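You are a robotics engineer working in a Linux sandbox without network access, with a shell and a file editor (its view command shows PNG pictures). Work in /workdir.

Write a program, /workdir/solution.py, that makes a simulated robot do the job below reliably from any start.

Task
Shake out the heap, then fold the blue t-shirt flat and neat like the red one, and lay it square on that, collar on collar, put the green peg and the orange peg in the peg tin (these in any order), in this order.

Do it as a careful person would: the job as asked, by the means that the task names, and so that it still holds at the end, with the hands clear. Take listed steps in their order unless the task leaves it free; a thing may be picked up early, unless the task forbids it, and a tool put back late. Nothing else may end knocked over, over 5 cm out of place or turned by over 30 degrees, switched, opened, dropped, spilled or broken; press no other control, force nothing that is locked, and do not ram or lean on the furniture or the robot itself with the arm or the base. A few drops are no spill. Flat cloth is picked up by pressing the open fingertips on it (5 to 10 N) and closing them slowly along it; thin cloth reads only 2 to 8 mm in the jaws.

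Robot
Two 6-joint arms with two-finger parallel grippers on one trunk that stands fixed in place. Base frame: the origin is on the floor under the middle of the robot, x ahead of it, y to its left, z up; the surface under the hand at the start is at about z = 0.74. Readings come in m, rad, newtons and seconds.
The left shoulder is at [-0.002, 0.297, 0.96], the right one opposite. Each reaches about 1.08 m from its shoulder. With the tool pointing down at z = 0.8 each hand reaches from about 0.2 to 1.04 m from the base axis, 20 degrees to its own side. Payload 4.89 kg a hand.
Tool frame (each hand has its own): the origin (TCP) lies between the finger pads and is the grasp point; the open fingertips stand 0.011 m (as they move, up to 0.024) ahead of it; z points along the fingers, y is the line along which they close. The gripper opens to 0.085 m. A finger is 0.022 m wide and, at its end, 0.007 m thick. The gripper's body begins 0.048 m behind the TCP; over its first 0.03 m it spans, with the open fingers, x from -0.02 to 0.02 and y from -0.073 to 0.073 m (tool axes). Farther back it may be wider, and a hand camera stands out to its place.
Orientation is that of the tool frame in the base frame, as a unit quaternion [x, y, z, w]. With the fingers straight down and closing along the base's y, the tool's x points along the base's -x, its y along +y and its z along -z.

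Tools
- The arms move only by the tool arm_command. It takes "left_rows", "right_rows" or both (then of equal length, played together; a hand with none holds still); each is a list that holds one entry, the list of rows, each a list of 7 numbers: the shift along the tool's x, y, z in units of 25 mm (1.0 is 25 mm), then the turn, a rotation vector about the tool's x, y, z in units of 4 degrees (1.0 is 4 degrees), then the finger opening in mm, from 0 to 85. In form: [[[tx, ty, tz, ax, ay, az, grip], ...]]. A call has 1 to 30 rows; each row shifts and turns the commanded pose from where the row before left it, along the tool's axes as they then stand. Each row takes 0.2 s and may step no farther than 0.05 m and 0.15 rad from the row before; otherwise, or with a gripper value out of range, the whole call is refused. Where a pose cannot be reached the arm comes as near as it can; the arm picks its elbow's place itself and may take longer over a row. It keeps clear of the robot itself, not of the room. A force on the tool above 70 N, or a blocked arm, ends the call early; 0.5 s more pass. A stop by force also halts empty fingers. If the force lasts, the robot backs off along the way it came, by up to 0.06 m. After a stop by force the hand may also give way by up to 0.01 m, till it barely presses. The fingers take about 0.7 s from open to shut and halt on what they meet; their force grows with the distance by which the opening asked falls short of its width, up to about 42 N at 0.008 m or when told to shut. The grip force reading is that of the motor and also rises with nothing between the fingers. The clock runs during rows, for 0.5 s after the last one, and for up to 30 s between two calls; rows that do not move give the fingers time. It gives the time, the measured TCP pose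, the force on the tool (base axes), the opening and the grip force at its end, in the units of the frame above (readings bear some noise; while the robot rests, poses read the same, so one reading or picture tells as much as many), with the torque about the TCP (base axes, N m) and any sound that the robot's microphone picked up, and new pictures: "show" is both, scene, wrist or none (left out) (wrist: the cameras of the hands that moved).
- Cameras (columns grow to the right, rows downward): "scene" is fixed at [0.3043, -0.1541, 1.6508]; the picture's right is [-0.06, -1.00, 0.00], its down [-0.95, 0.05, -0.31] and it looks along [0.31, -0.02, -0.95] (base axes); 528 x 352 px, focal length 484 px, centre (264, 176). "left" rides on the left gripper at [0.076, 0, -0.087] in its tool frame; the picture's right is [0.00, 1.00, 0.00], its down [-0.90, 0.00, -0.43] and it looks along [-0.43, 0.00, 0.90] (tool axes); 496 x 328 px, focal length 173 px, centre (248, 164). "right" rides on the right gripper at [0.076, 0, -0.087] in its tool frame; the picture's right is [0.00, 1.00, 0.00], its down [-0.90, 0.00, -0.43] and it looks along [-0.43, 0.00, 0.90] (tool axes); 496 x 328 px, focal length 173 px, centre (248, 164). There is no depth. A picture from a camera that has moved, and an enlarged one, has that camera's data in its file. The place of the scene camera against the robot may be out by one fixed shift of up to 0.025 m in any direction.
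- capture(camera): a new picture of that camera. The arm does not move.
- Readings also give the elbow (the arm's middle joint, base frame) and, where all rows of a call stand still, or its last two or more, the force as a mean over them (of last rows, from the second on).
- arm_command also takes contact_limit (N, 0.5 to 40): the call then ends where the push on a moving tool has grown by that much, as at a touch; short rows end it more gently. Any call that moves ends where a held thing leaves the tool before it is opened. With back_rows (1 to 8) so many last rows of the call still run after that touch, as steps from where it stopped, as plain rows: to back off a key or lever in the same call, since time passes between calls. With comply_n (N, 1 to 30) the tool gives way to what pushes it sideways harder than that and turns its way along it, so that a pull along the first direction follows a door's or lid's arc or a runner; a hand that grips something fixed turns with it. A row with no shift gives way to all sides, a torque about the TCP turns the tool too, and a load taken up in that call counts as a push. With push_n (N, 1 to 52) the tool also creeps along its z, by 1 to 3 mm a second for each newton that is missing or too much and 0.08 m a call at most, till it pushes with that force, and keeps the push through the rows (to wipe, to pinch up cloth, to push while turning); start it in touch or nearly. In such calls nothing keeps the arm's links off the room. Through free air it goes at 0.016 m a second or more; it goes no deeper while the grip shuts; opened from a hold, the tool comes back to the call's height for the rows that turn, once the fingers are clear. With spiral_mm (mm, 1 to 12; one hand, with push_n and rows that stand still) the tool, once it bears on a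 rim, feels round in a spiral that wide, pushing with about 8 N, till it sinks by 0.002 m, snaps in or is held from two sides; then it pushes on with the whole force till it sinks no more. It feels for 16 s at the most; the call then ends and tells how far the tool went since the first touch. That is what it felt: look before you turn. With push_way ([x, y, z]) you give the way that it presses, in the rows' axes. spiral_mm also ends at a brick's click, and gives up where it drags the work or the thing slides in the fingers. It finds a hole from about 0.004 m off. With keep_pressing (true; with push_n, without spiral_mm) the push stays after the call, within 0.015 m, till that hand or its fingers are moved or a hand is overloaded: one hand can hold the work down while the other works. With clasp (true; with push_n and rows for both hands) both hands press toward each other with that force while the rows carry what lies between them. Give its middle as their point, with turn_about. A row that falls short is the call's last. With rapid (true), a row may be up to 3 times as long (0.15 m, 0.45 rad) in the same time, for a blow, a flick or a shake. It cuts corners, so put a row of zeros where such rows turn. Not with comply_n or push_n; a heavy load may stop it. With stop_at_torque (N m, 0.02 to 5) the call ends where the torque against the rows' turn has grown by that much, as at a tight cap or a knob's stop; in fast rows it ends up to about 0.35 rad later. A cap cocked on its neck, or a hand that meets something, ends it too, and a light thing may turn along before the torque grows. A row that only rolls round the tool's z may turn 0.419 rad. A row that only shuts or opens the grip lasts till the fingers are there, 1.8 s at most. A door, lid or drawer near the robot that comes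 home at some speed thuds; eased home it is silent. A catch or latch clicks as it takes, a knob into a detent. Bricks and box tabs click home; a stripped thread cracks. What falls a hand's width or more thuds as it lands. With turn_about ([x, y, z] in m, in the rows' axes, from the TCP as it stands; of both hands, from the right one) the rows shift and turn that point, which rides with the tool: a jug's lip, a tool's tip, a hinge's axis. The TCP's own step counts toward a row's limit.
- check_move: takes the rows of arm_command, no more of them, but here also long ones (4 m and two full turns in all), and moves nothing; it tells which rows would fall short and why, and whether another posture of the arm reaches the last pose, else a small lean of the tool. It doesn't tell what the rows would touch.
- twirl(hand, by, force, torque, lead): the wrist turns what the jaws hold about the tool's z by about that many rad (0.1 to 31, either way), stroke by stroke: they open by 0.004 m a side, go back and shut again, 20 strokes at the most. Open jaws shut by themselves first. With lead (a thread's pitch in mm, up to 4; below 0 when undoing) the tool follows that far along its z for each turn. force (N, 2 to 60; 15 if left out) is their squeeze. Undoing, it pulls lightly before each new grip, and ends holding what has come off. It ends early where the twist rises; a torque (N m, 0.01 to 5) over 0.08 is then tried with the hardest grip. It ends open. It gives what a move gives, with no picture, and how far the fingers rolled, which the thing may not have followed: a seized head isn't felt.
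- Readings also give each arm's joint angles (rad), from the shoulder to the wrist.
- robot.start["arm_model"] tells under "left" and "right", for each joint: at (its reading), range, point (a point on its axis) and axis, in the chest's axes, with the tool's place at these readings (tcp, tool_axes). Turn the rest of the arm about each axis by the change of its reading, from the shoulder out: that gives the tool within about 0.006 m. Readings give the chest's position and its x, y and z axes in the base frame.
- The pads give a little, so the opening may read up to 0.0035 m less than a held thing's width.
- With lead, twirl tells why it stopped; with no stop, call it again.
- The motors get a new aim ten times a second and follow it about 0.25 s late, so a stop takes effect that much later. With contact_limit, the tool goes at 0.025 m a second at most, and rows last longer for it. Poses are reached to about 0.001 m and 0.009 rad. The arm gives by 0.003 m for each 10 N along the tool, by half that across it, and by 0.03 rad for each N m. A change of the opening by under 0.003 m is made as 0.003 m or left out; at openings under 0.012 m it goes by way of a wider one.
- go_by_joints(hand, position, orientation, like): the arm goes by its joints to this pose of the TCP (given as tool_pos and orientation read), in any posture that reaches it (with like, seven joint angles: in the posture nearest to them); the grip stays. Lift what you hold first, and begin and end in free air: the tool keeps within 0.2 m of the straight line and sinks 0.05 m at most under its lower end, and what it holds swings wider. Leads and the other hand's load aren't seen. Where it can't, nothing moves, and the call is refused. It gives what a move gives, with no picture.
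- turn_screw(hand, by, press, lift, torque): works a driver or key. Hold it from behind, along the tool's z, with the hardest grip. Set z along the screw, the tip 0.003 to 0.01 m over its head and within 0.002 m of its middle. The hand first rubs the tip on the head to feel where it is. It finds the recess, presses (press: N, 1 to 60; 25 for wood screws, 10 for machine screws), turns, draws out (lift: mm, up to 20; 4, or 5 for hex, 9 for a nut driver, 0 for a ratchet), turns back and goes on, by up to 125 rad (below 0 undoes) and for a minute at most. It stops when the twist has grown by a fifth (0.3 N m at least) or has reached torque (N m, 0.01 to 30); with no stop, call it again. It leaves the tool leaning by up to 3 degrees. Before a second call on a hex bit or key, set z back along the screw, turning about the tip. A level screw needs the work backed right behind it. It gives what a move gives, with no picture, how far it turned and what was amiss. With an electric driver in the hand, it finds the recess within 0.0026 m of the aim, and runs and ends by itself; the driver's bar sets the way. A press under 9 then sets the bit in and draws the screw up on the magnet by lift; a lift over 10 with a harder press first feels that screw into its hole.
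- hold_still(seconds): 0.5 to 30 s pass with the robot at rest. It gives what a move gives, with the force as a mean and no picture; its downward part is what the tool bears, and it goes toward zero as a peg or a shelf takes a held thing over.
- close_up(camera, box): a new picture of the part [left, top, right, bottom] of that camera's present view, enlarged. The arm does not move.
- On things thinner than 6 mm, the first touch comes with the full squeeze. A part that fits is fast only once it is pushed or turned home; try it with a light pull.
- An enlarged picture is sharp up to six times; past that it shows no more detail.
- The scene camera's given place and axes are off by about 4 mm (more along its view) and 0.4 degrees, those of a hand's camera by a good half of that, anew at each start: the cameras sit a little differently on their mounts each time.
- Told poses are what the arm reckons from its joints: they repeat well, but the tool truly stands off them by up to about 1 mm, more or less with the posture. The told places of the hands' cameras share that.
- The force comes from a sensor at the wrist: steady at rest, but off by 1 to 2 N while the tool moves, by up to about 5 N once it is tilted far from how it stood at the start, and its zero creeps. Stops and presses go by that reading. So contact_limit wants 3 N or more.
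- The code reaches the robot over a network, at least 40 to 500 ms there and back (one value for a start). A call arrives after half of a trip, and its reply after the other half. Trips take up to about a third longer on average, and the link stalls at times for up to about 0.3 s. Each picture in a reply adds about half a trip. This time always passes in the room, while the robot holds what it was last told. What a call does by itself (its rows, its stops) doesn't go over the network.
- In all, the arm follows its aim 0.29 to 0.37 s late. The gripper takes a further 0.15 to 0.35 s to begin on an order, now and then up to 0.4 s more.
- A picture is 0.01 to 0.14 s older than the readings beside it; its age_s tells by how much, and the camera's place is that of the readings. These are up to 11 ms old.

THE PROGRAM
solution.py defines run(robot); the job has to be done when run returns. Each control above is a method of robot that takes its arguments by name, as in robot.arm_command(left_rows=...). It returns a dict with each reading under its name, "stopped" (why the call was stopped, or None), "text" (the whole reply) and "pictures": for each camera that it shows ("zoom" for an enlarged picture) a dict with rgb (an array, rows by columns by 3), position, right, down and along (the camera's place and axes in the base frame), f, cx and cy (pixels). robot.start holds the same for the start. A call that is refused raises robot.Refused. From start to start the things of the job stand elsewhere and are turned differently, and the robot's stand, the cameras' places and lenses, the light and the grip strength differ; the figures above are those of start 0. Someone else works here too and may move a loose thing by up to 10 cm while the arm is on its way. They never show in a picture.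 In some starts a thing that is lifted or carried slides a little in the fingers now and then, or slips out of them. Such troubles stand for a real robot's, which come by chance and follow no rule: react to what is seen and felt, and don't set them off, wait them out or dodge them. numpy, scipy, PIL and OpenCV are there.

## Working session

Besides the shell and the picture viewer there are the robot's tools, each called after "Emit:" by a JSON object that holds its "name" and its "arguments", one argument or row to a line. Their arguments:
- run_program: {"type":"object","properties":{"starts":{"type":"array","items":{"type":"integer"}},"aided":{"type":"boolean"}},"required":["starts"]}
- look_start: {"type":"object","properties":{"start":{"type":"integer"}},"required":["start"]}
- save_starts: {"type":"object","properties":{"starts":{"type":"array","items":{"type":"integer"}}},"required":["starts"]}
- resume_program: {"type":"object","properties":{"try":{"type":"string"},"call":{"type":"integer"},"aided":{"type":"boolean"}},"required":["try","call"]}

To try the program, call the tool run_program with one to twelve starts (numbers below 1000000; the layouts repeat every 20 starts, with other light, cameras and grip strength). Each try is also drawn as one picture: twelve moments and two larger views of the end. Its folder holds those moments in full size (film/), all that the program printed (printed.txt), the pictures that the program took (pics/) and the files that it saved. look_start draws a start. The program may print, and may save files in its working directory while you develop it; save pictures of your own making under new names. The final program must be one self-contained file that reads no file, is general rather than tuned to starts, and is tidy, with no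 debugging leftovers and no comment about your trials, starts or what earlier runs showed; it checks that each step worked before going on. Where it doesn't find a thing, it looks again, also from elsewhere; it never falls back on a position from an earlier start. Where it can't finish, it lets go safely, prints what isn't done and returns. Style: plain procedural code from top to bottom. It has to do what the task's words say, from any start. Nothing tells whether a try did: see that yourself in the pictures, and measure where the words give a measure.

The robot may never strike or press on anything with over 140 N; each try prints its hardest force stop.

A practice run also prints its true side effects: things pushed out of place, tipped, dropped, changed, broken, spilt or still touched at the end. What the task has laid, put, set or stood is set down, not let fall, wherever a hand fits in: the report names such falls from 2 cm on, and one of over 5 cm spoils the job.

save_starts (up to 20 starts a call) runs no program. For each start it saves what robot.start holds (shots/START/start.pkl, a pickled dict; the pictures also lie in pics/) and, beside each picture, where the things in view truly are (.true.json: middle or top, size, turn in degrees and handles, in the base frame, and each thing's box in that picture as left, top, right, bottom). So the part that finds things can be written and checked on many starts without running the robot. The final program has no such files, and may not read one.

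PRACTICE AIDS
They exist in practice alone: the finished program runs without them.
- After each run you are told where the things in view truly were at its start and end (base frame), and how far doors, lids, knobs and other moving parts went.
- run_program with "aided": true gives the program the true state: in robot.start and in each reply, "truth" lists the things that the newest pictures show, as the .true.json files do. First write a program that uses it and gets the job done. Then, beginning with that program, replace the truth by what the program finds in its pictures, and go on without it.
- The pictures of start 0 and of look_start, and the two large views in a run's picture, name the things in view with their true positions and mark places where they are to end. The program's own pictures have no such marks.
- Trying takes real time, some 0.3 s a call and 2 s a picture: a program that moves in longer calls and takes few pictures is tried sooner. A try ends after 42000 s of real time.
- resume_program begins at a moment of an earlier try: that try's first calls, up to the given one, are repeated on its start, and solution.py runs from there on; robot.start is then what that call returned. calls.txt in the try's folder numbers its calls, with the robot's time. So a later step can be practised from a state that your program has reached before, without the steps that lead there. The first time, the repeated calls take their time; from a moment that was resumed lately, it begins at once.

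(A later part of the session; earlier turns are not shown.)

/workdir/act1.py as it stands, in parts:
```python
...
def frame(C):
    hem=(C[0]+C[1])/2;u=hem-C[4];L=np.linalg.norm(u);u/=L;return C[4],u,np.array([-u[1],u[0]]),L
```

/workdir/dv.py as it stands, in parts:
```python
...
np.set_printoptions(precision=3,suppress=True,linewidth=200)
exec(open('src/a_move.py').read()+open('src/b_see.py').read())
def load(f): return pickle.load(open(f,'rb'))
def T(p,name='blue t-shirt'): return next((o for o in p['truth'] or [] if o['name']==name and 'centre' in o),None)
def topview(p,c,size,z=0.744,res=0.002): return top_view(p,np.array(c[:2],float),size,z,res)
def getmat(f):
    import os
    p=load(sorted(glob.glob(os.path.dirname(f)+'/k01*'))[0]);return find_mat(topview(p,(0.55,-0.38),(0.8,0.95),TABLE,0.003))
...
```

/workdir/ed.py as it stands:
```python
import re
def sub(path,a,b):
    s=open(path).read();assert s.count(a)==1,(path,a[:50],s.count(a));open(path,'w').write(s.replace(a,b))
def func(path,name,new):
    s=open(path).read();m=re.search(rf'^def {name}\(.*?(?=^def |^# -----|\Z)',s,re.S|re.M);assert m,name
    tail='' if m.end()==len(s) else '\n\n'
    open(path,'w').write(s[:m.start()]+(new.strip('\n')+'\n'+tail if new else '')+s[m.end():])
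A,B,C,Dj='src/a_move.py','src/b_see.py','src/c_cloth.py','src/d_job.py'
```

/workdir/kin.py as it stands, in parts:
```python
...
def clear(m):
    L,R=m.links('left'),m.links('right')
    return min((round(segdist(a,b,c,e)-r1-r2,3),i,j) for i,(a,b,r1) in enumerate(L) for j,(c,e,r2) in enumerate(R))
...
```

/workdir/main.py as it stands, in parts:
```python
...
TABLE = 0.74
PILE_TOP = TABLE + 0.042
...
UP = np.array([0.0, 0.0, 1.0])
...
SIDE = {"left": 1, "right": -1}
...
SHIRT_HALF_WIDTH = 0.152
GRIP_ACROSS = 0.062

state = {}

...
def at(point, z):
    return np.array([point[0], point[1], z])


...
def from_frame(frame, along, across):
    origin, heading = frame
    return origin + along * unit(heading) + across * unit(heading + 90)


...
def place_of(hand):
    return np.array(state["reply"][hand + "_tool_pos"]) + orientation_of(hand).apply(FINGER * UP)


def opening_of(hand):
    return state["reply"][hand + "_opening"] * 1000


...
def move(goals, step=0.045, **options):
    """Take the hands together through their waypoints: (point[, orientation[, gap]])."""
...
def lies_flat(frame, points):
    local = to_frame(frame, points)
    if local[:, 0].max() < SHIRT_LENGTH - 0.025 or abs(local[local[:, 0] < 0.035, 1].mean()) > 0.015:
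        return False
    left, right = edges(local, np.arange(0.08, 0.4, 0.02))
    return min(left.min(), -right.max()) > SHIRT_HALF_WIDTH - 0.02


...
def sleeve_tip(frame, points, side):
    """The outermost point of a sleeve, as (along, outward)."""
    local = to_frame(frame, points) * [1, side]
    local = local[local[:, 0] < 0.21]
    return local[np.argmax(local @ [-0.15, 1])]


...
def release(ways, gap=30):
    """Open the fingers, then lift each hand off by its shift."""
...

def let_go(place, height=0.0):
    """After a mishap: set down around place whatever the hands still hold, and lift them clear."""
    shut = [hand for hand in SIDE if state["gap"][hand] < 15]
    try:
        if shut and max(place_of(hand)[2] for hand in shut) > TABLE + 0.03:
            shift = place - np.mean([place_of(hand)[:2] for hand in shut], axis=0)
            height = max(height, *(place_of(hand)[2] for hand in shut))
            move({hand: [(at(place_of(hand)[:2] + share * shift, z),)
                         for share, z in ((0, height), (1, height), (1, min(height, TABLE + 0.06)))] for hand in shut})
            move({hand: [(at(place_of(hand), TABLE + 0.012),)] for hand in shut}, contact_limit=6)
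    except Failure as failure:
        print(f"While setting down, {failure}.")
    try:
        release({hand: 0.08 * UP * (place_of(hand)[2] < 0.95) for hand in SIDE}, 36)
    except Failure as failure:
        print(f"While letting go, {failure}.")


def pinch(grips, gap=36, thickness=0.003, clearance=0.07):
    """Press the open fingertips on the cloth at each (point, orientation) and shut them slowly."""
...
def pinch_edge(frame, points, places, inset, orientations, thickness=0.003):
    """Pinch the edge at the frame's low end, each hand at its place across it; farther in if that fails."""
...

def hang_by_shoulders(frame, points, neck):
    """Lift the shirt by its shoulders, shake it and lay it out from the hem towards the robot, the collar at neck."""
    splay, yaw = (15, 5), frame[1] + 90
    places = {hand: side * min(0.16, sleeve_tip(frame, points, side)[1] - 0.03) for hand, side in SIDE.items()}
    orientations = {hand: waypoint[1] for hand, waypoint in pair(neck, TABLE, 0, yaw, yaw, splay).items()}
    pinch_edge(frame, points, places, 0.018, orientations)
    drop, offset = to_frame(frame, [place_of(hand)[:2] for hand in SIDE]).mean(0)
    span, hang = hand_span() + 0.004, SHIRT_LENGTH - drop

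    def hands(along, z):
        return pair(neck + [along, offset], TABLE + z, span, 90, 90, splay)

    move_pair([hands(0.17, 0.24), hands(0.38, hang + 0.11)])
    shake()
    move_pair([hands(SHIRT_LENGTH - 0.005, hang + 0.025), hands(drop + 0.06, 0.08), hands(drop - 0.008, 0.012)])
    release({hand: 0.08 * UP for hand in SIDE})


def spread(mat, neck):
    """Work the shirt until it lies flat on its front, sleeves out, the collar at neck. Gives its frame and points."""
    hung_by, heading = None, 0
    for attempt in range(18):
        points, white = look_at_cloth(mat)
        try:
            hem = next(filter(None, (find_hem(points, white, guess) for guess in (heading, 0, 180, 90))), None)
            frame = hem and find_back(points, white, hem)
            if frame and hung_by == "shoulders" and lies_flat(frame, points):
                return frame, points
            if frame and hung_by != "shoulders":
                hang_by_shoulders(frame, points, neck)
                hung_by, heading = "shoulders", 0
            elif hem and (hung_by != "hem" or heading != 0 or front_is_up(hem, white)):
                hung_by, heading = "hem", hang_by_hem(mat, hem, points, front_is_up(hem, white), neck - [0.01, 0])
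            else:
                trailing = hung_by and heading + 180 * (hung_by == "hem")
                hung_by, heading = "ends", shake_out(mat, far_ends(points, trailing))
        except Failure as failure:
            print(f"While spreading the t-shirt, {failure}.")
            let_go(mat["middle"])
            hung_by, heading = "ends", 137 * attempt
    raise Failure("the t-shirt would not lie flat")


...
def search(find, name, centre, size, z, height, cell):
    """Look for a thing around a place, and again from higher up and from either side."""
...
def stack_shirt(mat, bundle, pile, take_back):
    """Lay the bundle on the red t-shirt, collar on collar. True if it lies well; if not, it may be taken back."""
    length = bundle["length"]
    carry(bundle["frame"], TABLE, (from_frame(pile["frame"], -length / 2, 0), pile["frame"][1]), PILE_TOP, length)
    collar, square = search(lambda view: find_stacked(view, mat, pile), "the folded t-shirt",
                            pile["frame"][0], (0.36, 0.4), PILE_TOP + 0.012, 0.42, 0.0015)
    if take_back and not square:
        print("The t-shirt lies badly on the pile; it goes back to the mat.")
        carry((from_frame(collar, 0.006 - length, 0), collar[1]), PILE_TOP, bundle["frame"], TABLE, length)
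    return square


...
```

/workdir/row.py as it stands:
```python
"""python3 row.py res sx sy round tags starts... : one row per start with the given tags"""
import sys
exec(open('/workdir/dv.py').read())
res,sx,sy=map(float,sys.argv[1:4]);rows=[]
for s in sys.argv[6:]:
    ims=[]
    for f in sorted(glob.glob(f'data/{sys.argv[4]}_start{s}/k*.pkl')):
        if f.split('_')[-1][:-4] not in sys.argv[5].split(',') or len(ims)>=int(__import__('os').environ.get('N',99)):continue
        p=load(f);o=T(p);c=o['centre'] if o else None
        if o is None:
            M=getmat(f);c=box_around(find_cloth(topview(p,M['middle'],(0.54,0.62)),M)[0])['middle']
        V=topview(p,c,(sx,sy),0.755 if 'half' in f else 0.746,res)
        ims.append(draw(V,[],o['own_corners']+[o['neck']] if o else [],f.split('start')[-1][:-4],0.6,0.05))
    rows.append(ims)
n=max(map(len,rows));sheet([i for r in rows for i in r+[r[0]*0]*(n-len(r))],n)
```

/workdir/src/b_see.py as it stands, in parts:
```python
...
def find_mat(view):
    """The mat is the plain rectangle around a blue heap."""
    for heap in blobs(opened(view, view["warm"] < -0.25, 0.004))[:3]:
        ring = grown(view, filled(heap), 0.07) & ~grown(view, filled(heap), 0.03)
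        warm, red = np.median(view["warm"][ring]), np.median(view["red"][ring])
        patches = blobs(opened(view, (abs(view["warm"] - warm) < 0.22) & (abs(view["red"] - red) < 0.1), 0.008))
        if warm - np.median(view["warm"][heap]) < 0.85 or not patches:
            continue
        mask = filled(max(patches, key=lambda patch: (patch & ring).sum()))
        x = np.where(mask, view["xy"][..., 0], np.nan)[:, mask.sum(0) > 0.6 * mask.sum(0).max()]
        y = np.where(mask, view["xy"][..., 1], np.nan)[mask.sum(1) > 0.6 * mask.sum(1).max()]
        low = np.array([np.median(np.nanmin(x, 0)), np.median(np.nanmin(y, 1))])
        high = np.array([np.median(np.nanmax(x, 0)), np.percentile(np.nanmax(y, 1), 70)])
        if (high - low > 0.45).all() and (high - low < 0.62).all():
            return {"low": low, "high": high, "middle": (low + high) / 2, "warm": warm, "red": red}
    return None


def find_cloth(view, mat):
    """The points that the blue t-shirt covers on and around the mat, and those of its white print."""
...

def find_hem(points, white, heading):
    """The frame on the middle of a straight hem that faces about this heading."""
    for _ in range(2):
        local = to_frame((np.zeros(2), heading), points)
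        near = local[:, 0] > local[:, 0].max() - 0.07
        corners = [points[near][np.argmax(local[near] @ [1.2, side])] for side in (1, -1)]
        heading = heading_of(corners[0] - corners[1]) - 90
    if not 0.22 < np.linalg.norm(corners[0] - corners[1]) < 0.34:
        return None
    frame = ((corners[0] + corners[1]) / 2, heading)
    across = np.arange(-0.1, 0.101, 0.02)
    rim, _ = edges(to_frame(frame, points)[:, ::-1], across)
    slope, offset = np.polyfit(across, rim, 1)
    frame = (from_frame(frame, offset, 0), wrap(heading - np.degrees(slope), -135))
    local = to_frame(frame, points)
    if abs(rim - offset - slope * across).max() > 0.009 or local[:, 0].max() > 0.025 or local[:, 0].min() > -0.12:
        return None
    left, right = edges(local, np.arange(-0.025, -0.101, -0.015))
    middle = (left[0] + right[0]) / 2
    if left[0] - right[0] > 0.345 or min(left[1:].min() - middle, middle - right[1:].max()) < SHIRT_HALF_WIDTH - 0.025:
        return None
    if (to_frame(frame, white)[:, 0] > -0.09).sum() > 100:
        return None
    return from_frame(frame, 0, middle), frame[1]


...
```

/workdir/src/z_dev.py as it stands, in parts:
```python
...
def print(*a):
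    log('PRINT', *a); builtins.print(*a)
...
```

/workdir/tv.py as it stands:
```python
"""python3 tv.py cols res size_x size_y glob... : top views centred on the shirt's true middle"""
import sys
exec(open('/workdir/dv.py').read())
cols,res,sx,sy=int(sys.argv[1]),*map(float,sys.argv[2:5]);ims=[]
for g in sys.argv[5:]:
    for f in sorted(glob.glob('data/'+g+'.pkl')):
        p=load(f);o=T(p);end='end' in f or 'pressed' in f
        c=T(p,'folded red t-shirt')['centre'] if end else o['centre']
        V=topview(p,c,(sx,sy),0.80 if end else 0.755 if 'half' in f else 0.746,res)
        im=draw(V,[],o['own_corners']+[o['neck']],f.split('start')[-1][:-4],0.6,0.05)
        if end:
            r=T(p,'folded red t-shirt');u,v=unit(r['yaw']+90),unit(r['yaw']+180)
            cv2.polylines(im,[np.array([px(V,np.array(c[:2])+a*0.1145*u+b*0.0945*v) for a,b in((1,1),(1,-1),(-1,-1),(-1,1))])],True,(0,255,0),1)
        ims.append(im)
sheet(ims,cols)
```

View /workdir/v/a.png

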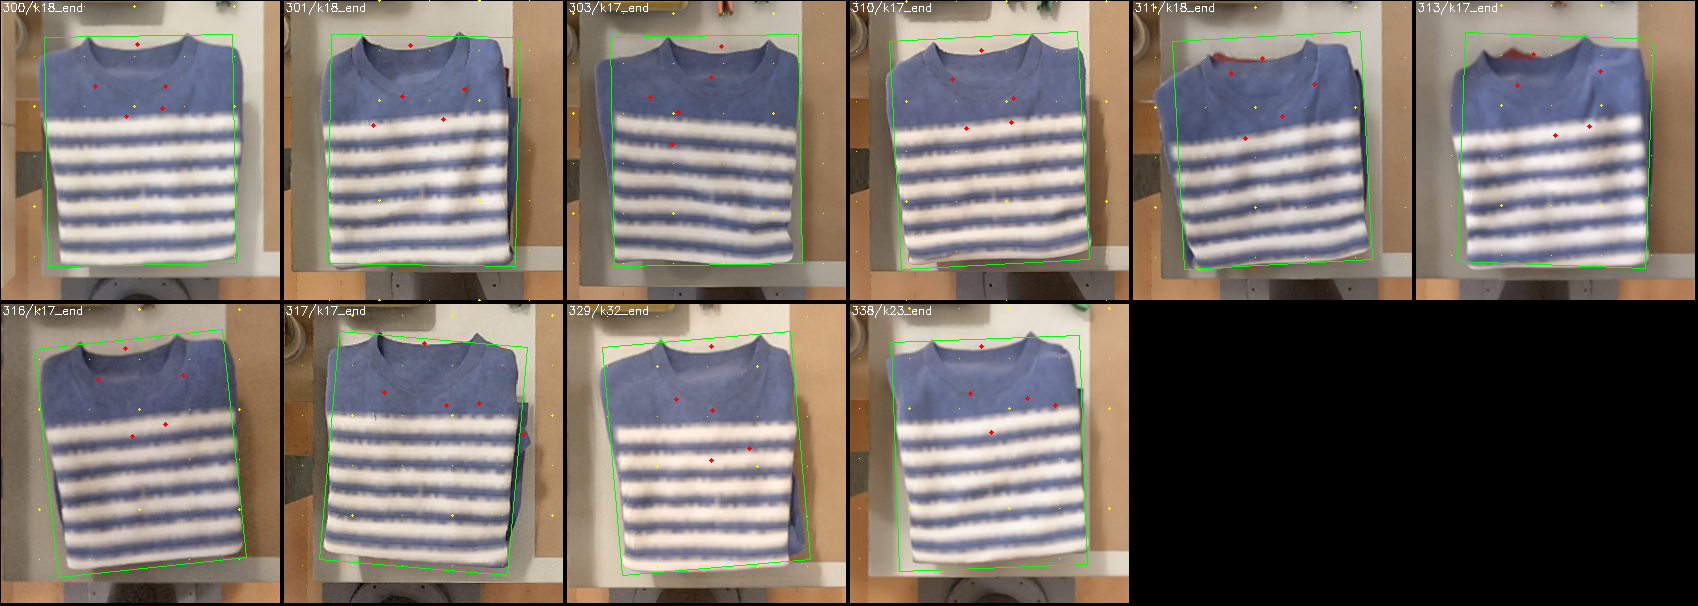

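```bash
cd /workdir; cat > /tmp/ed1.py <<'E'
exec(open('ed.py').read())
sub(C,'''def hang_by_shoulders(frame, points, neck):
    """Lift the shirt by its shoulders, shake it and lay it out from the hem towards the robot, the collar at neck."""
    splay, yaw = (15, 5), frame[1] + 90
    places = {hand: side * min(0.16, sleeve_tip(frame, points, side)[1] - 0.03) for hand, side in SIDE.items()}
''','''def hang_by_shoulders(frame, points, neck, across):
    """Lift the shirt by its shoulders, shake it and lay it out from the hem towards the robot, the collar at neck.

    Grips far across spread the sleeves best; nearer ones leave less of the collar free to tuck itself under.
    """
    splay, yaw = (15, 5), frame[1] + 90
    places = {hand: side * min(across, sleeve_tip(frame, points, side)[1] - 0.03) for hand, side in SIDE.items()}
''')
sub(C,"pinch_edge(frame, points, places, 0.018, orientations)","pinch_edge(frame, points, places, 0.016, orientations)")
sub(C,'''    hung_by, heading = None, 0
''','''    hung_by, heading, across = None, 0, 0.155
''')
sub(C,'''                hang_by_shoulders(frame, points, neck)
                hung_by, heading = "shoulders", 0
''','''                hang_by_shoulders(frame, points, neck, across)
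                hung_by, heading, across = "shoulders", 0, max(across - 0.018, 0.119)
''')
sub(B,"local[:, 0] < 0.035, 1].mean()) > 0.015","local[:, 0] < 0.035, 1].mean()) > 0.022")
func(C,'let_go','''
def let_go(place, height=0.0):
    """After a mishap: set down around place whatever the hands still hold, and lift them clear."""
    shut = [hand for hand in SIDE if state["gap"][hand] < 15]
    holding = [hand for hand in shut if opening_of(hand) > 1.2] or shut
    try:
        if holding and max(place_of(hand)[2] for hand in holding) > TABLE + 0.03:
            shift = place - np.mean([place_of(hand)[:2] for hand in holding], axis=0)
            height = max(height, *(place_of(hand)[2] for hand in shut))
            move({hand: [(at(place_of(hand)[:2] + share * shift, height),) for share in (0, 1)] for hand in shut})
            move({hand: [(at(place_of(hand), min(height, TABLE + 0.06)),)] for hand in holding})
            move({hand: [(at(place_of(hand), TABLE + 0.012),)] for hand in holding}, contact_limit=6)
    except Failure as failure:
        print(f"While setting down, {failure}.")
    try:
        release({hand: 0.08 * UP * (place_of(hand)[2] < 0.95) for hand in SIDE}, 36)
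    except Failure as failure:
        print(f"While letting go, {failure}.")
''')
sub(Dj,'''(from_frame(pile["frame"], -length / 2, 0), pile["frame"][1]), PILE_TOP, length)''','''(from_frame(pile["frame"], -length / 2, 0), pile["frame"][1] - COLLAR_DRIFT), PILE_TOP, length)''')
sub(A,"GRIP_ACROSS = 0.062\n","GRIP_ACROSS = 0.062\nCOLLAR_DRIFT = 2\n")
E
python3 /tmp/ed1.py; sh build.sh; cat mall.sh; cat stash.sh; grep -n "" src/y_round.py | sed -n 4,8p
```

```text
# mall.sh "layouts" "variants"
for v in $2; do (for k in $1; do echo "-- v$v $(VARIANT=$v python3 mock.py $k 2>&1 | cut -c1-170 | tail -8)"; done) > /tmp/m$v.txt & [ $(jobs -r | wc -l) -ge 2 ] && wait -n; done; wait
for v in $2; do cat /tmp/m$v.txt; done
for d in runs/$1_start*; do n=$(basename $d); mkdir -p data/$n; cp $d/*.pkl $d/log.txt data/$n/ 2>/dev/null; done
4:PILES = [(0.456, -0.006), (0.35, 0.056), (0.413, -0.013), (0.363, 0.067), (0.461, 0.009), (0.406, 0.001), (0.409, 0.037), (0.412, 0.018), (0.42, -0.02), (0.414, -0.053),
5:         (0.351, 0.117), (0.358, 0.083), (0.457, 0.037), (0.355, -0.054), (0.414, -0.01), (0.359, -0.035), (0.356, -0.001), (0.462, -0.071), (0.455, 0.02), (0.398, -0.041)]
6:VAR = {9: dict(test='halfslip'), 14: dict(test='back'), 15: dict(test='back'), 2: dict(test='back'), 18: dict(test='scramble', seed=1), 13: dict(test='scramble', seed=2), 5: dict(test='scramble', seed=3),
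7:       10: dict(test='scramble', seed=4)}
8:def setup():
```

```bash
cd /workdir; ls runs/013_start339 | head -50 | tr '\n' ' '; echo; ls runs/013_start339/pics | head -12 | tr '\n' ' '; echo; sed -n 1,14p runs/013_start339/calls.txt | cut -c1-260; cat runs/013_start339/pics/$(ls runs/013_start339/pics | grep json | sed -n 5p) | head -c 900; echo; bash mall.sh "19 14 2" "0"
```

```text
calls.txt film film.png k01_mat.pkl k02_pile.pkl k03_look.pkl k04_scene.pkl k05_lay1.pkl k06_hem.pkl k07_hem.pkl k08_top.pkl k09_hem.pkl k10_top.pkl k11_hem.pkl k12_top.pkl k13_hem.pkl k14_top.pkl log.txt pics printed.txt solution.py 
000_left.json 000_left.png 000_right.json 000_right.png 000_scene.json 000_scene.png 001_left.json 001_left.png 001_right.json 001_right.png 002_zoom.json 002_zoom.png 
1 2.7 s arm_command
2 3.2 s close_up
3 6.3 s arm_command
4 6.8 s close_up
5 10.8 s arm_command
6 11.3 s close_up
7 16.1 s arm_command
8 25.0 s arm_command
9 27.9 s arm_command
10 31.6 s arm_command
11 34.2 s arm_command
12 38.1 s arm_command
13 38.4 s capture
14 41.3 s arm_command
{"position": [0.5183, -0.3712, 1.3102], "right": [0.001, 1.0, 0.0001], "down": [0.9642, -0.001, 0.2653], "along": [0.2653, -0.0001, -0.9642], "f": 173.1, "cx": 248.0, "cy": 164.0, "age_s": 0.095}
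-- v0 ===== 19
flat at 102.60000000000001
Done: folding and stacking the blue t-shirt.
test over
time 214 calls 85 (np.float64(0.033), 'left', 4, array([0.283, 0.041, 0.871]), 'carry')
-- v0 flat at 77.9
   !!! call 59 fold_in_half/pinch arms near each other 0.027 (6, 3) l[ 0.329 -0.308  0.778] r[ 0.33  -0.442  0.774]
   !!! call 60 fold_in_half/pinch arms near each other 0.027 (6, 3) l[ 0.329 -0.308  0.778] r[ 0.33  -0.442  0.774]
The t-shirt lies badly on the pile; it goes back to the mat.
While working on the t-shirt, it does not lie neatly folded.
flat at 293.6000000000001
test over
time 294 calls 116 (np.float64(0.004), 'left', 4, array([0.296, 0.071, 0.866]), 'carry/scoop')
-- v0 ===== 2
flat at 102.00000000000001
The t-shirt lies badly on the pile; it goes back to the mat.
While working on the t-shirt, it does not lie neatly folded.
flat at 341.8
test over
time 342 calls 132 (np.float64(0.005), 'left', 4, array([0.295, 0.071, 0.866]), 'carry/scoop')
```

Emit:
{"name": "run_program", "arguments": {
  "starts": [339,354,355,342],
  "aided": true
}}

```text
start 339: the program ran to its end; ended at 338 s after 90 calls; force stops 0; side effects: none; picture: runs/014_start339/film.png
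truly, at the start (base frame, m): blue t-shirt middle [0.527, -0.431, 0.773], its own corners (two of the hem, then the upper outer ends) [[0.599, -0.424, 0.741], [0.54, -0.436, 0.741], [0.475, -0.335, 0.741], [0.571, -0.511, 0.741]], the middle of its top edge [0.454, -0.427, 0.742], 19% lying open; green peg middle [0.601, -0.124, 0.748], turned -21.0 degrees; peg tin top [0.605, 0.035, 0.744], turned -90.0 degrees; orange peg middle [0.59, -0.063, 0.748], turned 21.0 degrees; blue rag middle [0.667, 0.242, 0.841], its own corners [[0.78, 0.153, 0.841], [0.758, 0.349, 0.841], [0.561, 0.328, 0.841], [0.583, 0.132, 0.841]], 100% lying open; peg tin middle [0.605, 0.035, 0.757], turned -90.0 degrees; folded red t-shirt middle [0.398, -0.041, 0.771], turned -89.0 degrees; spice mill leaflet middle [0.42, 0.325, 0.84], turned -90.0 degrees; folded cream t-shirt middle [0.408, -0.037, 0.75], turned -91.0 degrees; bean jug middle [0.854, 0.228, 0.896], turned -70.0 degrees; wicker basket middle [0.809, -0.042, 0.77], turned -96.0 degrees; filter lid middle [0.57, -0.813, 0.855], turned -90.0 degrees
truly, at the end (base frame, m): blue t-shirt middle [0.481, -0.385, 0.745], its own corners (two of the hem, then the upper outer ends) [[0.709, -0.229, 0.751], [0.706, -0.546, 0.742], [0.4, -0.575, 0.741], [0.397, -0.166, 0.746]], the middle of its top edge [0.3, -0.385, 0.742], 92% lying open; green peg middle [0.601, -0.124, 0.748], turned -21.0 degrees; peg tin top [0.605, 0.035, 0.744], turned -90.0 degrees; orange peg middle [0.59, -0.063, 0.748], turned 21.0 degrees; blue rag middle [0.667, 0.242, 0.841], its own corners [[0.78, 0.153, 0.841], [0.758, 0.349, 0.841], [0.561, 0.328, 0.841], [0.583, 0.132, 0.841]], 100% lying open; peg tin middle [0.605, 0.035, 0.757], turned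 -90.0 degrees; folded red t-shirt middle [0.398, -0.041, 0.771], turned -89.0 degrees; folded cream t-shirt middle [0.408, -0.037, 0.75], turned -91.0 degrees; spice mill leaflet middle [0.42, 0.325, 0.84], turned -90.0 degrees; bean jug middle [0.854, 0.228, 0.896], turned -70.0 degrees; wicker basket middle [0.809, -0.042, 0.77], turned -96.0 degrees; coffee tray leaflet middle [0.899, -0.435, 0.873], turned -90.0 degrees
test over

start 354: the program ran to its end; ended at 623 s after 189 calls; force stops 0; side effects: none; picture: runs/014_start354/film.png
truly, at the start (base frame, m): blue t-shirt middle [0.533, -0.419, 0.773], its own corners (two of the hem, then the upper outer ends) [[0.461, -0.426, 0.741], [0.521, -0.413, 0.741], [0.586, -0.514, 0.741], [0.49, -0.338, 0.741]], the middle of its top edge [0.606, -0.423, 0.742], 19% lying open; green peg middle [0.605, -0.105, 0.748], turned -6.0 degrees; peg tin top [0.605, 0.035, 0.744], turned -90.0 degrees; orange peg middle [0.608, -0.057, 0.748], turned 2.0 degrees; peg tin middle [0.605, 0.035, 0.757], turned -90.0 degrees; folded red t-shirt middle [0.414, -0.01, 0.771], turned -89.0 degrees; blue rag middle [0.667, 0.242, 0.841], its own corners [[0.78, 0.153, 0.841], [0.758, 0.349, 0.841], [0.561, 0.328, 0.841], [0.583, 0.132, 0.841]], 100% lying open; folded cream t-shirt middle [0.424, -0.006, 0.75], turned -92.0 degrees; wicker basket middle [0.768, -0.043, 0.77], turned -93.0 degrees; spice mill leaflet middle [0.42, 0.325, 0.84], turned -90.0 degrees; bean jug middle [0.854, 0.228, 0.896], turned -70.0 degrees; filter lid middle [0.57, -0.813, 0.855], turned -90.0 degrees; drip filter middle [0.57, -0.813, 0.823], turned -90.0 degrees
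truly, at the end (base frame, m): blue t-shirt middle [0.566, -0.414, 0.746], its own corners (two of the hem, then the upper outer ends) [[0.488, -0.462, 0.742], [0.685, -0.653, 0.751], [0.369, -0.541, 0.741], [0.674, -0.162, 0.754]], the middle of its top edge [0.447, -0.287, 0.742], 69% lying open; green peg middle [0.605, -0.105, 0.748], turned -6.0 degrees; peg tin top [0.605, 0.035, 0.744], turned -90.0 degrees; orange peg middle [0.608, -0.057, 0.748], turned 2.0 degrees; blue rag middle [0.667, 0.242, 0.841], its own corners [[0.78, 0.153, 0.841], [0.758, 0.349, 0.841], [0.561, 0.328, 0.841], [0.583, 0.132, 0.841]], 100% lying open; peg tin middle [0.605, 0.035, 0.757], turned -90.0 degrees; folded red t-shirt middle [0.414, -0.01, 0.771], turned -89.0 degrees; folded cream t-shirt middle [0.424, -0.006, 0.75], turned -92.0 degrees; spice mill leaflet middle [0.42, 0.325, 0.84], turned -90.0 degrees; bean jug middle [0.854, 0.228, 0.896], turned -70.0 degrees; wicker basket middle [0.786, -0.036, 0.77], turned -88.0 degrees; coffee tray leaflet middle [0.899, -0.435, 0.873], turned -90.0 degrees
flat at 103.3
The t-shirt lies badly on the pile; it goes back to the mat.
While working on the t-shirt, it does not lie neatly folded.
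While spreading the t-shirt, a move was stopped: stopped in row 10 (right hand): the held thing left the tool; the commanded pose is now the measured one.
test over

start 355: the program ran to its end; ended at 720 s after 221 calls; force stops 0; side effects: none; picture: runs/014_start355/film.png
truly, at the start (base frame, m): blue t-shirt middle [0.483, -0.369, 0.773], its own corners (two of the hem, then the upper outer ends) [[0.411, -0.376, 0.741], [0.471, -0.363, 0.741], [0.536, -0.464, 0.741], [0.44, -0.288, 0.741]], the middle of its top edge [0.556, -0.373, 0.742], 19% lying open; green peg middle [0.565, -0.077, 0.748], turned -31.0 degrees; peg tin top [0.555, 0.085, 0.744], turned -90.0 degrees; orange peg middle [0.559, 0.004, 0.748], turned 9.0 degrees; blue rag middle [0.617, 0.292, 0.841], its own corners [[0.73, 0.203, 0.841], [0.708, 0.399, 0.841], [0.511, 0.378, 0.841], [0.533, 0.182, 0.841]], 100% lying open; peg tin middle [0.555, 0.085, 0.757], turned -90.0 degrees; filter lid middle [0.52, -0.763, 0.855], turned -90.0 degrees; bean jug middle [0.804, 0.278, 0.896], turned -70.0 degrees; drip filter middle [0.52, -0.763, 0.823], turned -90.0 degrees; folded red t-shirt middle [0.359, -0.035, 0.771], turned -83.0 degrees; wicker basket middle [0.769, 0.003, 0.77], turned -78.0 degrees; folded cream t-shirt middle [0.371, -0.025, 0.75], turned -85.0 degrees; coffee tray leaflet middle [0.849, -0.385, 0.873], turned -90.0 degrees; enamel cup middle [0.511, -0.759, 0.775], turned 160.0 degrees; spice mill leaflet middle [0.37, 0.375, 0.84], turned -90.0 degrees
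truly, at the end (base frame, m): blue t-shirt middle [0.505, -0.331, 0.746], its own corners (two of the hem, then the upper outer ends) [[0.624, -0.571, 0.742], [0.343, -0.536, 0.752], [0.317, -0.188, 0.752], [0.492, -0.248, 0.741]], the middle of its top edge [0.576, -0.161, 0.742], 75% lying open; green peg middle [0.565, -0.077, 0.748], turned -31.0 degrees; peg tin top [0.555, 0.085, 0.744], turned -90.0 degrees; orange peg middle [0.559, 0.004, 0.748], turned 9.0 degrees; blue rag middle [0.617, 0.292, 0.841], its own corners [[0.73, 0.203, 0.841], [0.708, 0.399, 0.841], [0.511, 0.378, 0.841], [0.533, 0.182, 0.841]], 100% lying open; peg tin middle [0.555, 0.085, 0.757], turned -90.0 degrees; folded red t-shirt middle [0.359, -0.035, 0.771], turned -83.0 degrees; spice mill leaflet middle [0.37, 0.375, 0.84], turned -90.0 degrees; folded cream t-shirt middle [0.371, -0.025, 0.75], turned -85.0 degrees; bean jug middle [0.804, 0.278, 0.896], turned -70.0 degrees; wicker basket middle [0.769, 0.003, 0.77], turned -78.0 degrees; coffee tray leaflet middle [0.849, -0.385, 0.873], turned -90.0 degrees
flat at 172.5
The t-shirt lies badly on the pile; it goes back to the mat.
While working on the t-shirt, it does not lie neatly folded.
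test over

start 342: the program ran to its end; ended at 620 s after 180 calls; force stops 0; side effects: none; picture: runs/014_start342/film.png
truly, at the start (base frame, m): blue t-shirt middle [0.527, -0.431, 0.773], its own corners (two of the hem, then the upper outer ends) [[0.599, -0.424, 0.741], [0.54, -0.436, 0.741], [0.475, -0.335, 0.741], [0.571, -0.511, 0.741]], the middle of its top edge [0.454, -0.427, 0.742], 19% lying open; green peg middle [0.605, -0.105, 0.748], turned -6.0 degrees; peg tin top [0.605, 0.035, 0.744], turned -90.0 degrees; orange peg middle [0.605, -0.053, 0.748], turned 8.0 degrees; blue rag middle [0.667, 0.242, 0.841], its own corners [[0.78, 0.153, 0.841], [0.758, 0.349, 0.841], [0.561, 0.328, 0.841], [0.583, 0.132, 0.841]], 100% lying open; peg tin middle [0.605, 0.035, 0.757], turned -90.0 degrees; folded red t-shirt middle [0.413, -0.013, 0.771], turned -90.0 degrees; folded cream t-shirt middle [0.423, -0.01, 0.75], turned -93.0 degrees; spice mill leaflet middle [0.42, 0.325, 0.84], turned -90.0 degrees; filter lid middle [0.57, -0.813, 0.855], turned -90.0 degrees; bean jug middle [0.854, 0.228, 0.896], turned -70.0 degrees; wicker basket middle [0.778, -0.05, 0.77], turned -100.0 degrees; drip filter middle [0.57, -0.813, 0.823], turned -90.0 degrees; coffee tray leaflet middle [0.899, -0.435, 0.873], turned -90.0 degrees; enamel cup middle [0.561, -0.809, 0.775], turned 160.0 degrees
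truly, at the end (base frame, m): blue t-shirt middle [0.498, -0.379, 0.744], its own corners (two of the hem, then the upper outer ends) [[0.725, -0.222, 0.744], [0.717, -0.525, 0.751], [0.404, -0.602, 0.741], [0.418, -0.179, 0.743]], the middle of its top edge [0.302, -0.379, 0.742], 95% lying open; green peg middle [0.605, -0.105, 0.748], turned -6.0 degrees; peg tin top [0.605, 0.035, 0.744], turned -90.0 degrees; orange peg middle [0.605, -0.053, 0.748], turned 8.0 degrees; blue rag middle [0.667, 0.242, 0.841], its own corners [[0.78, 0.153, 0.841], [0.758, 0.349, 0.841], [0.561, 0.328, 0.841], [0.583, 0.132, 0.841]], 100% lying open; peg tin middle [0.605, 0.035, 0.757], turned -90.0 degrees; folded red t-shirt middle [0.413, -0.013, 0.771], turned -90.0 degrees; folded cream t-shirt middle [0.423, -0.01, 0.75], turned -93.0 degrees; spice mill leaflet middle [0.42, 0.325, 0.84], turned -90.0 degrees; bean jug middle [0.854, 0.228, 0.896], turned -70.0 degrees; wicker basket middle [0.778, -0.05, 0.77], turned -100.0 degrees; coffee tray leaflet middle [0.899, -0.435, 0.873], turned -90.0 degrees
flat at 139.0
The t-shirt lies badly on the pile; it goes back to the mat.
While working on the t-shirt, it does not lie neatly folded.
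flat at 619.2
test over
```

```bash
cd /workdir; sh stash.sh 014; N=9 python3 row.py 0.0027 0.54 0.58 014 lay1,hem,top,letgo 339 354 355 342; grep "lies_flat\|find_back\|PRINT" data/014_start339/log.txt | cut -c1-150
```

```text
     find_back -> None
     find_back -> None
     find_back -> None
     find_back -> None
     find_back -> (([ 0.356, -0.407]), (4.135))
     find_back -> None
     find_back -> (([ 0.295, -0.407]), (2.386))
```

View /workdir/v/a.png

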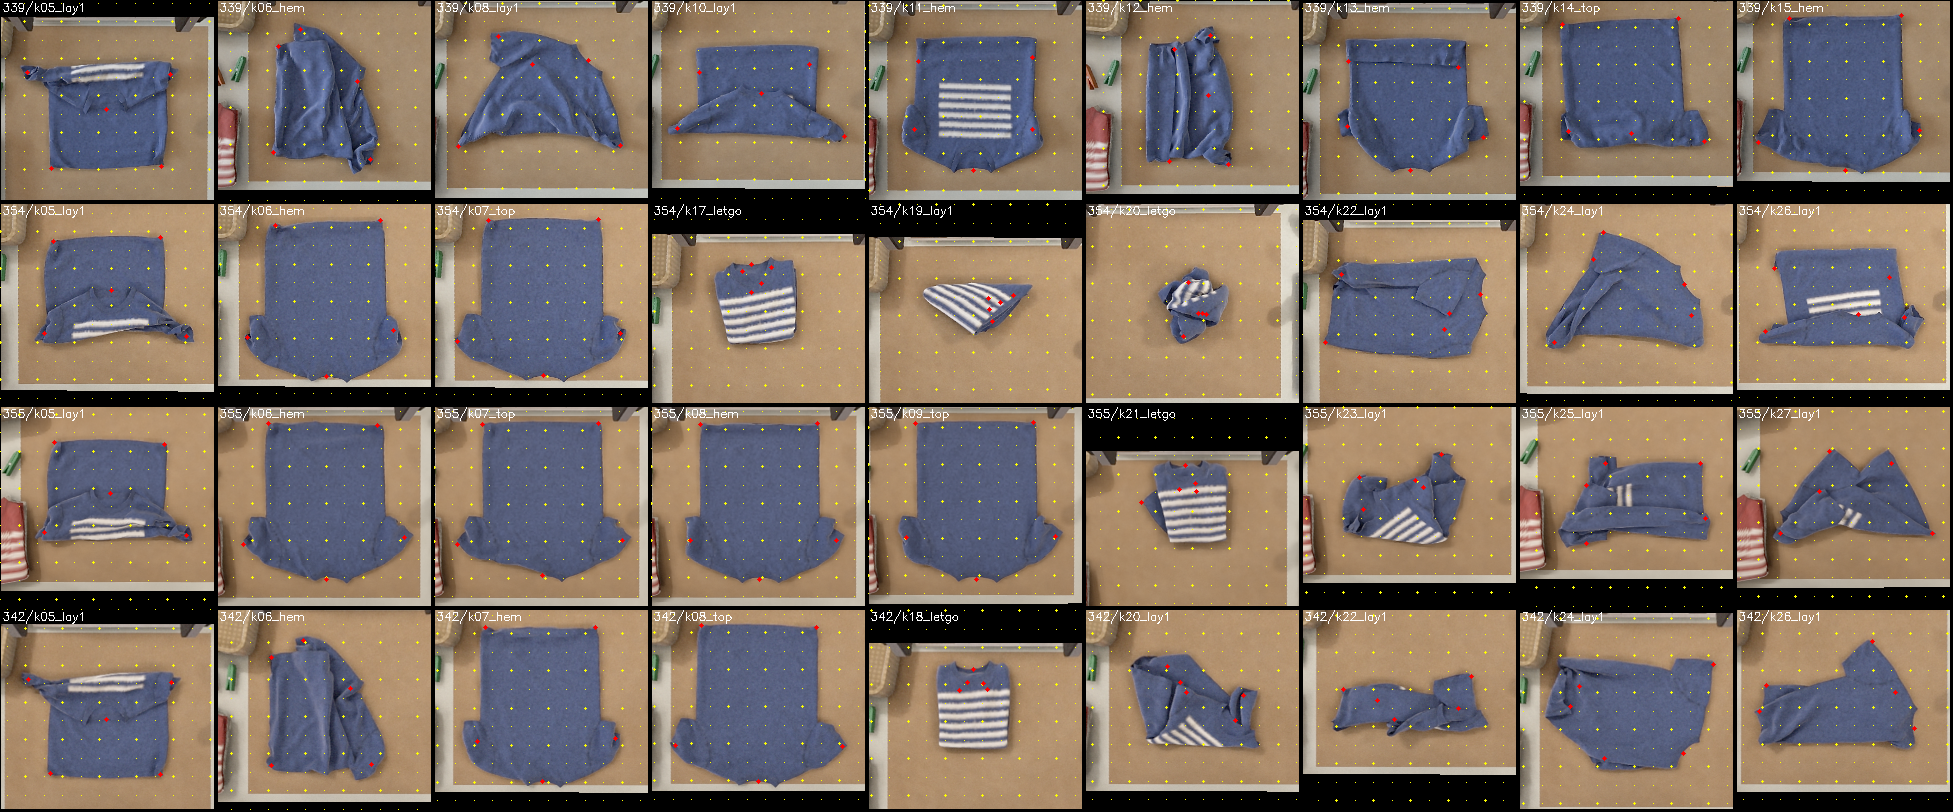

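```bash
cd /workdir; cat > /tmp/e7.py <<'E'
exec(open('/workdir/dv.py').read())
import re
d='data/014_start354';last=None
for f in sorted(glob.glob(d+'/k*.pkl')):
    p=load(f);b=T(p,'wicker basket')
    if b and b['centre']!=last: print(f,p['call'],b['centre'],b.get('size'),b['yaw']);last=b['centre']
src=open('src/b_see.py').read()
fh=re.search(r'^def find_hem.*?(?=^def )',src,re.S|re.M).group(0)
n=[0]
def rep(m): n[0]+=1; return f'return ({n[0]}, {{k:v for k,v in locals().items() if k in ("corners","rim","left","right","slope","heading")}})'
exec(re.sub('return None',rep,fh).replace('def find_hem','def why'))
for g in ['014_start339/k06*','013_start339/k06*','014_start342/k06*']:
    f=glob.glob('data/'+g)[0];M=getmat(f);pts,wh=find_cloth(topview(load(f),M['middle'],(0.54,0.62),0.745),M)
    print(g,why(pts,wh,90))
E
python3 /tmp/e7.py; python3 tv.py 6 0.0025 0.64 0.7 '014_start354/k2[2-9]*' '014_start354/k3*' '014_start355/k2[8-9]*' '014_start355/k3*'  '014_start355/k4*'
```

```text
data/014_start354/k01_mat.pkl 2 [0.768, -0.043, 0.77] [0.26, 0.2, 0.06] -93.0
data/014_start354/k33_lay1.pkl 189 [0.786, -0.036, 0.77] [0.26, 0.2, 0.06] -88.0
014_start339/k06* (1, {'heading': np.float64(80.48397979503184), 'corners': [array([ 0.378, -0.214]), array([ 0.724, -0.272])]})
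013_start339/k06* (array([ 0.518, -0.217]), np.float64(92.09066583538623))
014_start342/k06* (array([ 0.513, -0.201]), np.float64(89.6200656710576))
```

View /workdir/v/a.png

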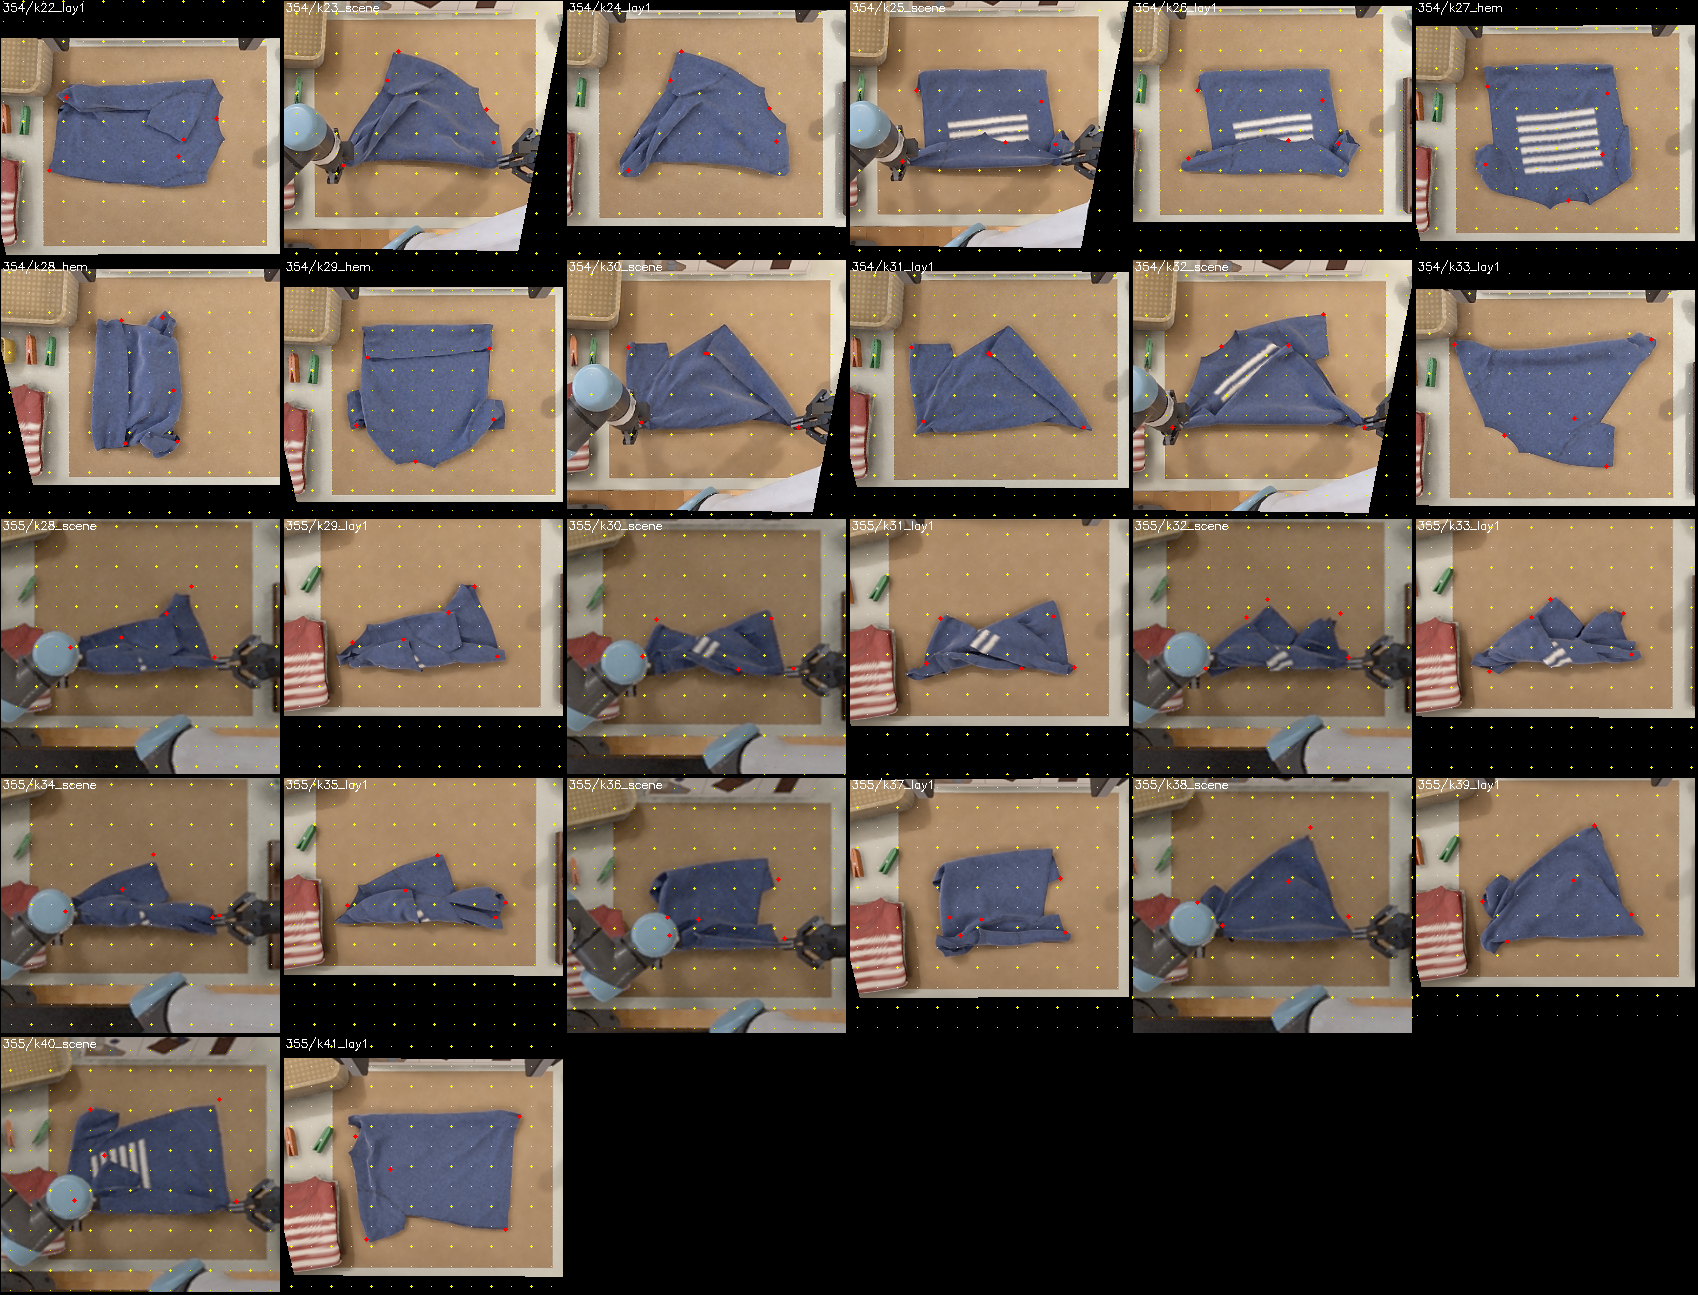

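```bash
cd /workdir; cat > /tmp/e8.py <<'E'
exec(open('/workdir/dv.py').read())
import re
src=open('src/b_see.py').read()
fh=re.search(r'^def find_hem.*?(?=^def )',src,re.S|re.M).group(0)
for w in (2,3): exec(fh.replace('[1.2, side]',f'[{w}, side]').replace('def find_hem',f'def hem{w}'))
n=0
for d in sorted(glob.glob('data/01[0-4]_start*')):
    fs=sorted(glob.glob(d+'/k*.pkl'));M=getmat(fs[0])
    for f in fs:
        if not f.endswith(('_hem.pkl','_lay1.pkl','_top.pkl')):continue
        try: pts,wh=find_cloth(topview(load(f),M['middle'],(0.54,0.62),0.745),M)
        except Failure: continue
        R=[]
        for F in (find_hem,hem2,hem3):
            r=[]
            for g in (0,180,90):
                try: h=F(pts,wh,g)
                except Failure: h=None
                r.append(h and (int(h[0][0]*200),int(h[0][1]*200),round(h[1])))
            R.append(r)
        n+=1
        if len({tuple(bool(x) for x in r) for r in R})>1: print(f[5:-4],R)
print(n)
E
python3 /tmp/e8.py; sed -n 30,34p runs/013_start339/calls.txt; grep -n "^3[0-3] " data/013_start339/log.txt | cut -c1-100
```

```text
010_start264/k15_hem [[None, (73, -63, 175), (105, -35, 88)], [None, None, (105, -35, 88)], [None, None, (105, -35, 88)]]
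011_start281/k25_lay1 [[None, (60, -73, 191), None], [None, (60, -73, 191), None], [None, None, None]]
011_start286/k06_hem [[(143, -63, 0), None, None], [(143, -63, 0), (60, -50, 167), None], [(143, -63, 0), None, None]]
011_start286/k07_top [[(146, -64, -1), None, None], [(146, -64, -1), None, None], [(146, -64, -1), (64, -48, 167), None]]
011_start293/k07_top [[(144, -81, 0), None, None], [(144, -81, 0), None, None], [(144, -81, 0), (63, -66, 167), None]]
011_start297/k07_hem [[(147, -86, 2), None, None], [(147, -86, 2), (64, -86, 179), None], [(147, -86, 2), None, None]]
011_start299/k07_hem [[(141, -76, -1), None, None], [(141, -76, -1), None, None], [(141, -76, -1), (61, -68, 171), None]]
011_start299/k09_top [[(141, -77, 0), None, None], [(141, -77, 0), None, None], [(141, -77, 0), (64, -62, 168), None]]
012_start301/k06_hem [[(143, -59, -2), None, None], [(143, -59, -1), (61, -46, 169), None], [(143, -59, -1), (61, -46, 169), None]]
012_start301/k07_top [[(145, -58, 0), None, None], [(145, -58, 0), None, None], [(145, -58, 0), (64, -43, 166), None]]
012_start309/k06_hem [[(141, -80, 4), None, None], [(141, -80, 4), None, None], [(141, -80, 4), (61, -72, 171), None]]
013_start325/k12_lay1 [[None, None, None], [None, None, None], [(124, -58, 23), None, None]]
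013_start325/k16_lay1 [[None, None, None], [(126, -57, 26), None, None], [None, None, None]]
013_start338/k06_lay1 [[None, None, None], [None, (92, -68, 180), None], [None, (92, -68, 180), None]]
013_start338/k12_top [[(150, -72, -6), None, None], [(150, -72, -6), None, (113, -101, -93)], [(150, -72, -6), None, (113, -101, -93)]]
013_start339/k09_hem [[(143, -78, 0), None, None], [(143, -78, 0), (61, -70, 172), None], [(143, -78, 0), (62, -68, 169), None]]
013_start339/k12_top [[(143, -76, 0), None, None], [(143, -76, 0), None, None], [(143, -76, 0), (65, -66, 170), None]]
013_start339/k14_top [[(142, -76, 0), None, None], [(142, -76, 0), None, None], [(142, -76, 0), (65, -67, 170), None]]
014_start339/k06_hem [[None, None, None], [None, None, (104, -44, 89)], [None, None, (104, -44, 89)]]
014_start339/k15_hem [[(144, -77, 1), None, None], [(144, -77, 1), (63, -67, 171), None], [(144, -77, 1), (63, -66, 171), None]]
014_start339/k16_top [[(142, -76, 0), None, None], [(142, -76, 0), None, None], [(142, -76, 0), (63, -64, 167), None]]
014_start355/k06_hem [[(143, -79, -1), None, None], [(143, -79, -1), (61, -68, 169), None], [(143, -79, -1), (61, -68, 169), None]]
277
30 113.5 s arm_command
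31 117.6 s arm_command
32 118.2 s close_up
33 122.8 s arm_command
34 131.9 s arm_command
44:30 hang_by_hem/release t=113.5 l:[ 0.701 -0.265  0.831] F[ 0  0 -2] o=30.0 r:[ 0.701 -0.513  0.83
45:31 look t=117.6 l:[0.545 0.075 1.019] F[0 0 0] o=36.0 r:[ 0.6   -0.427  1.132] F[0 0 0] o=85.2  
51:33 hang_by_shoulders/pinch t=122.8 l:[ 0.367 -0.22   0.748] F[ 0  0 -1] o=36.0 r:[ 0.364 -0.54   
```

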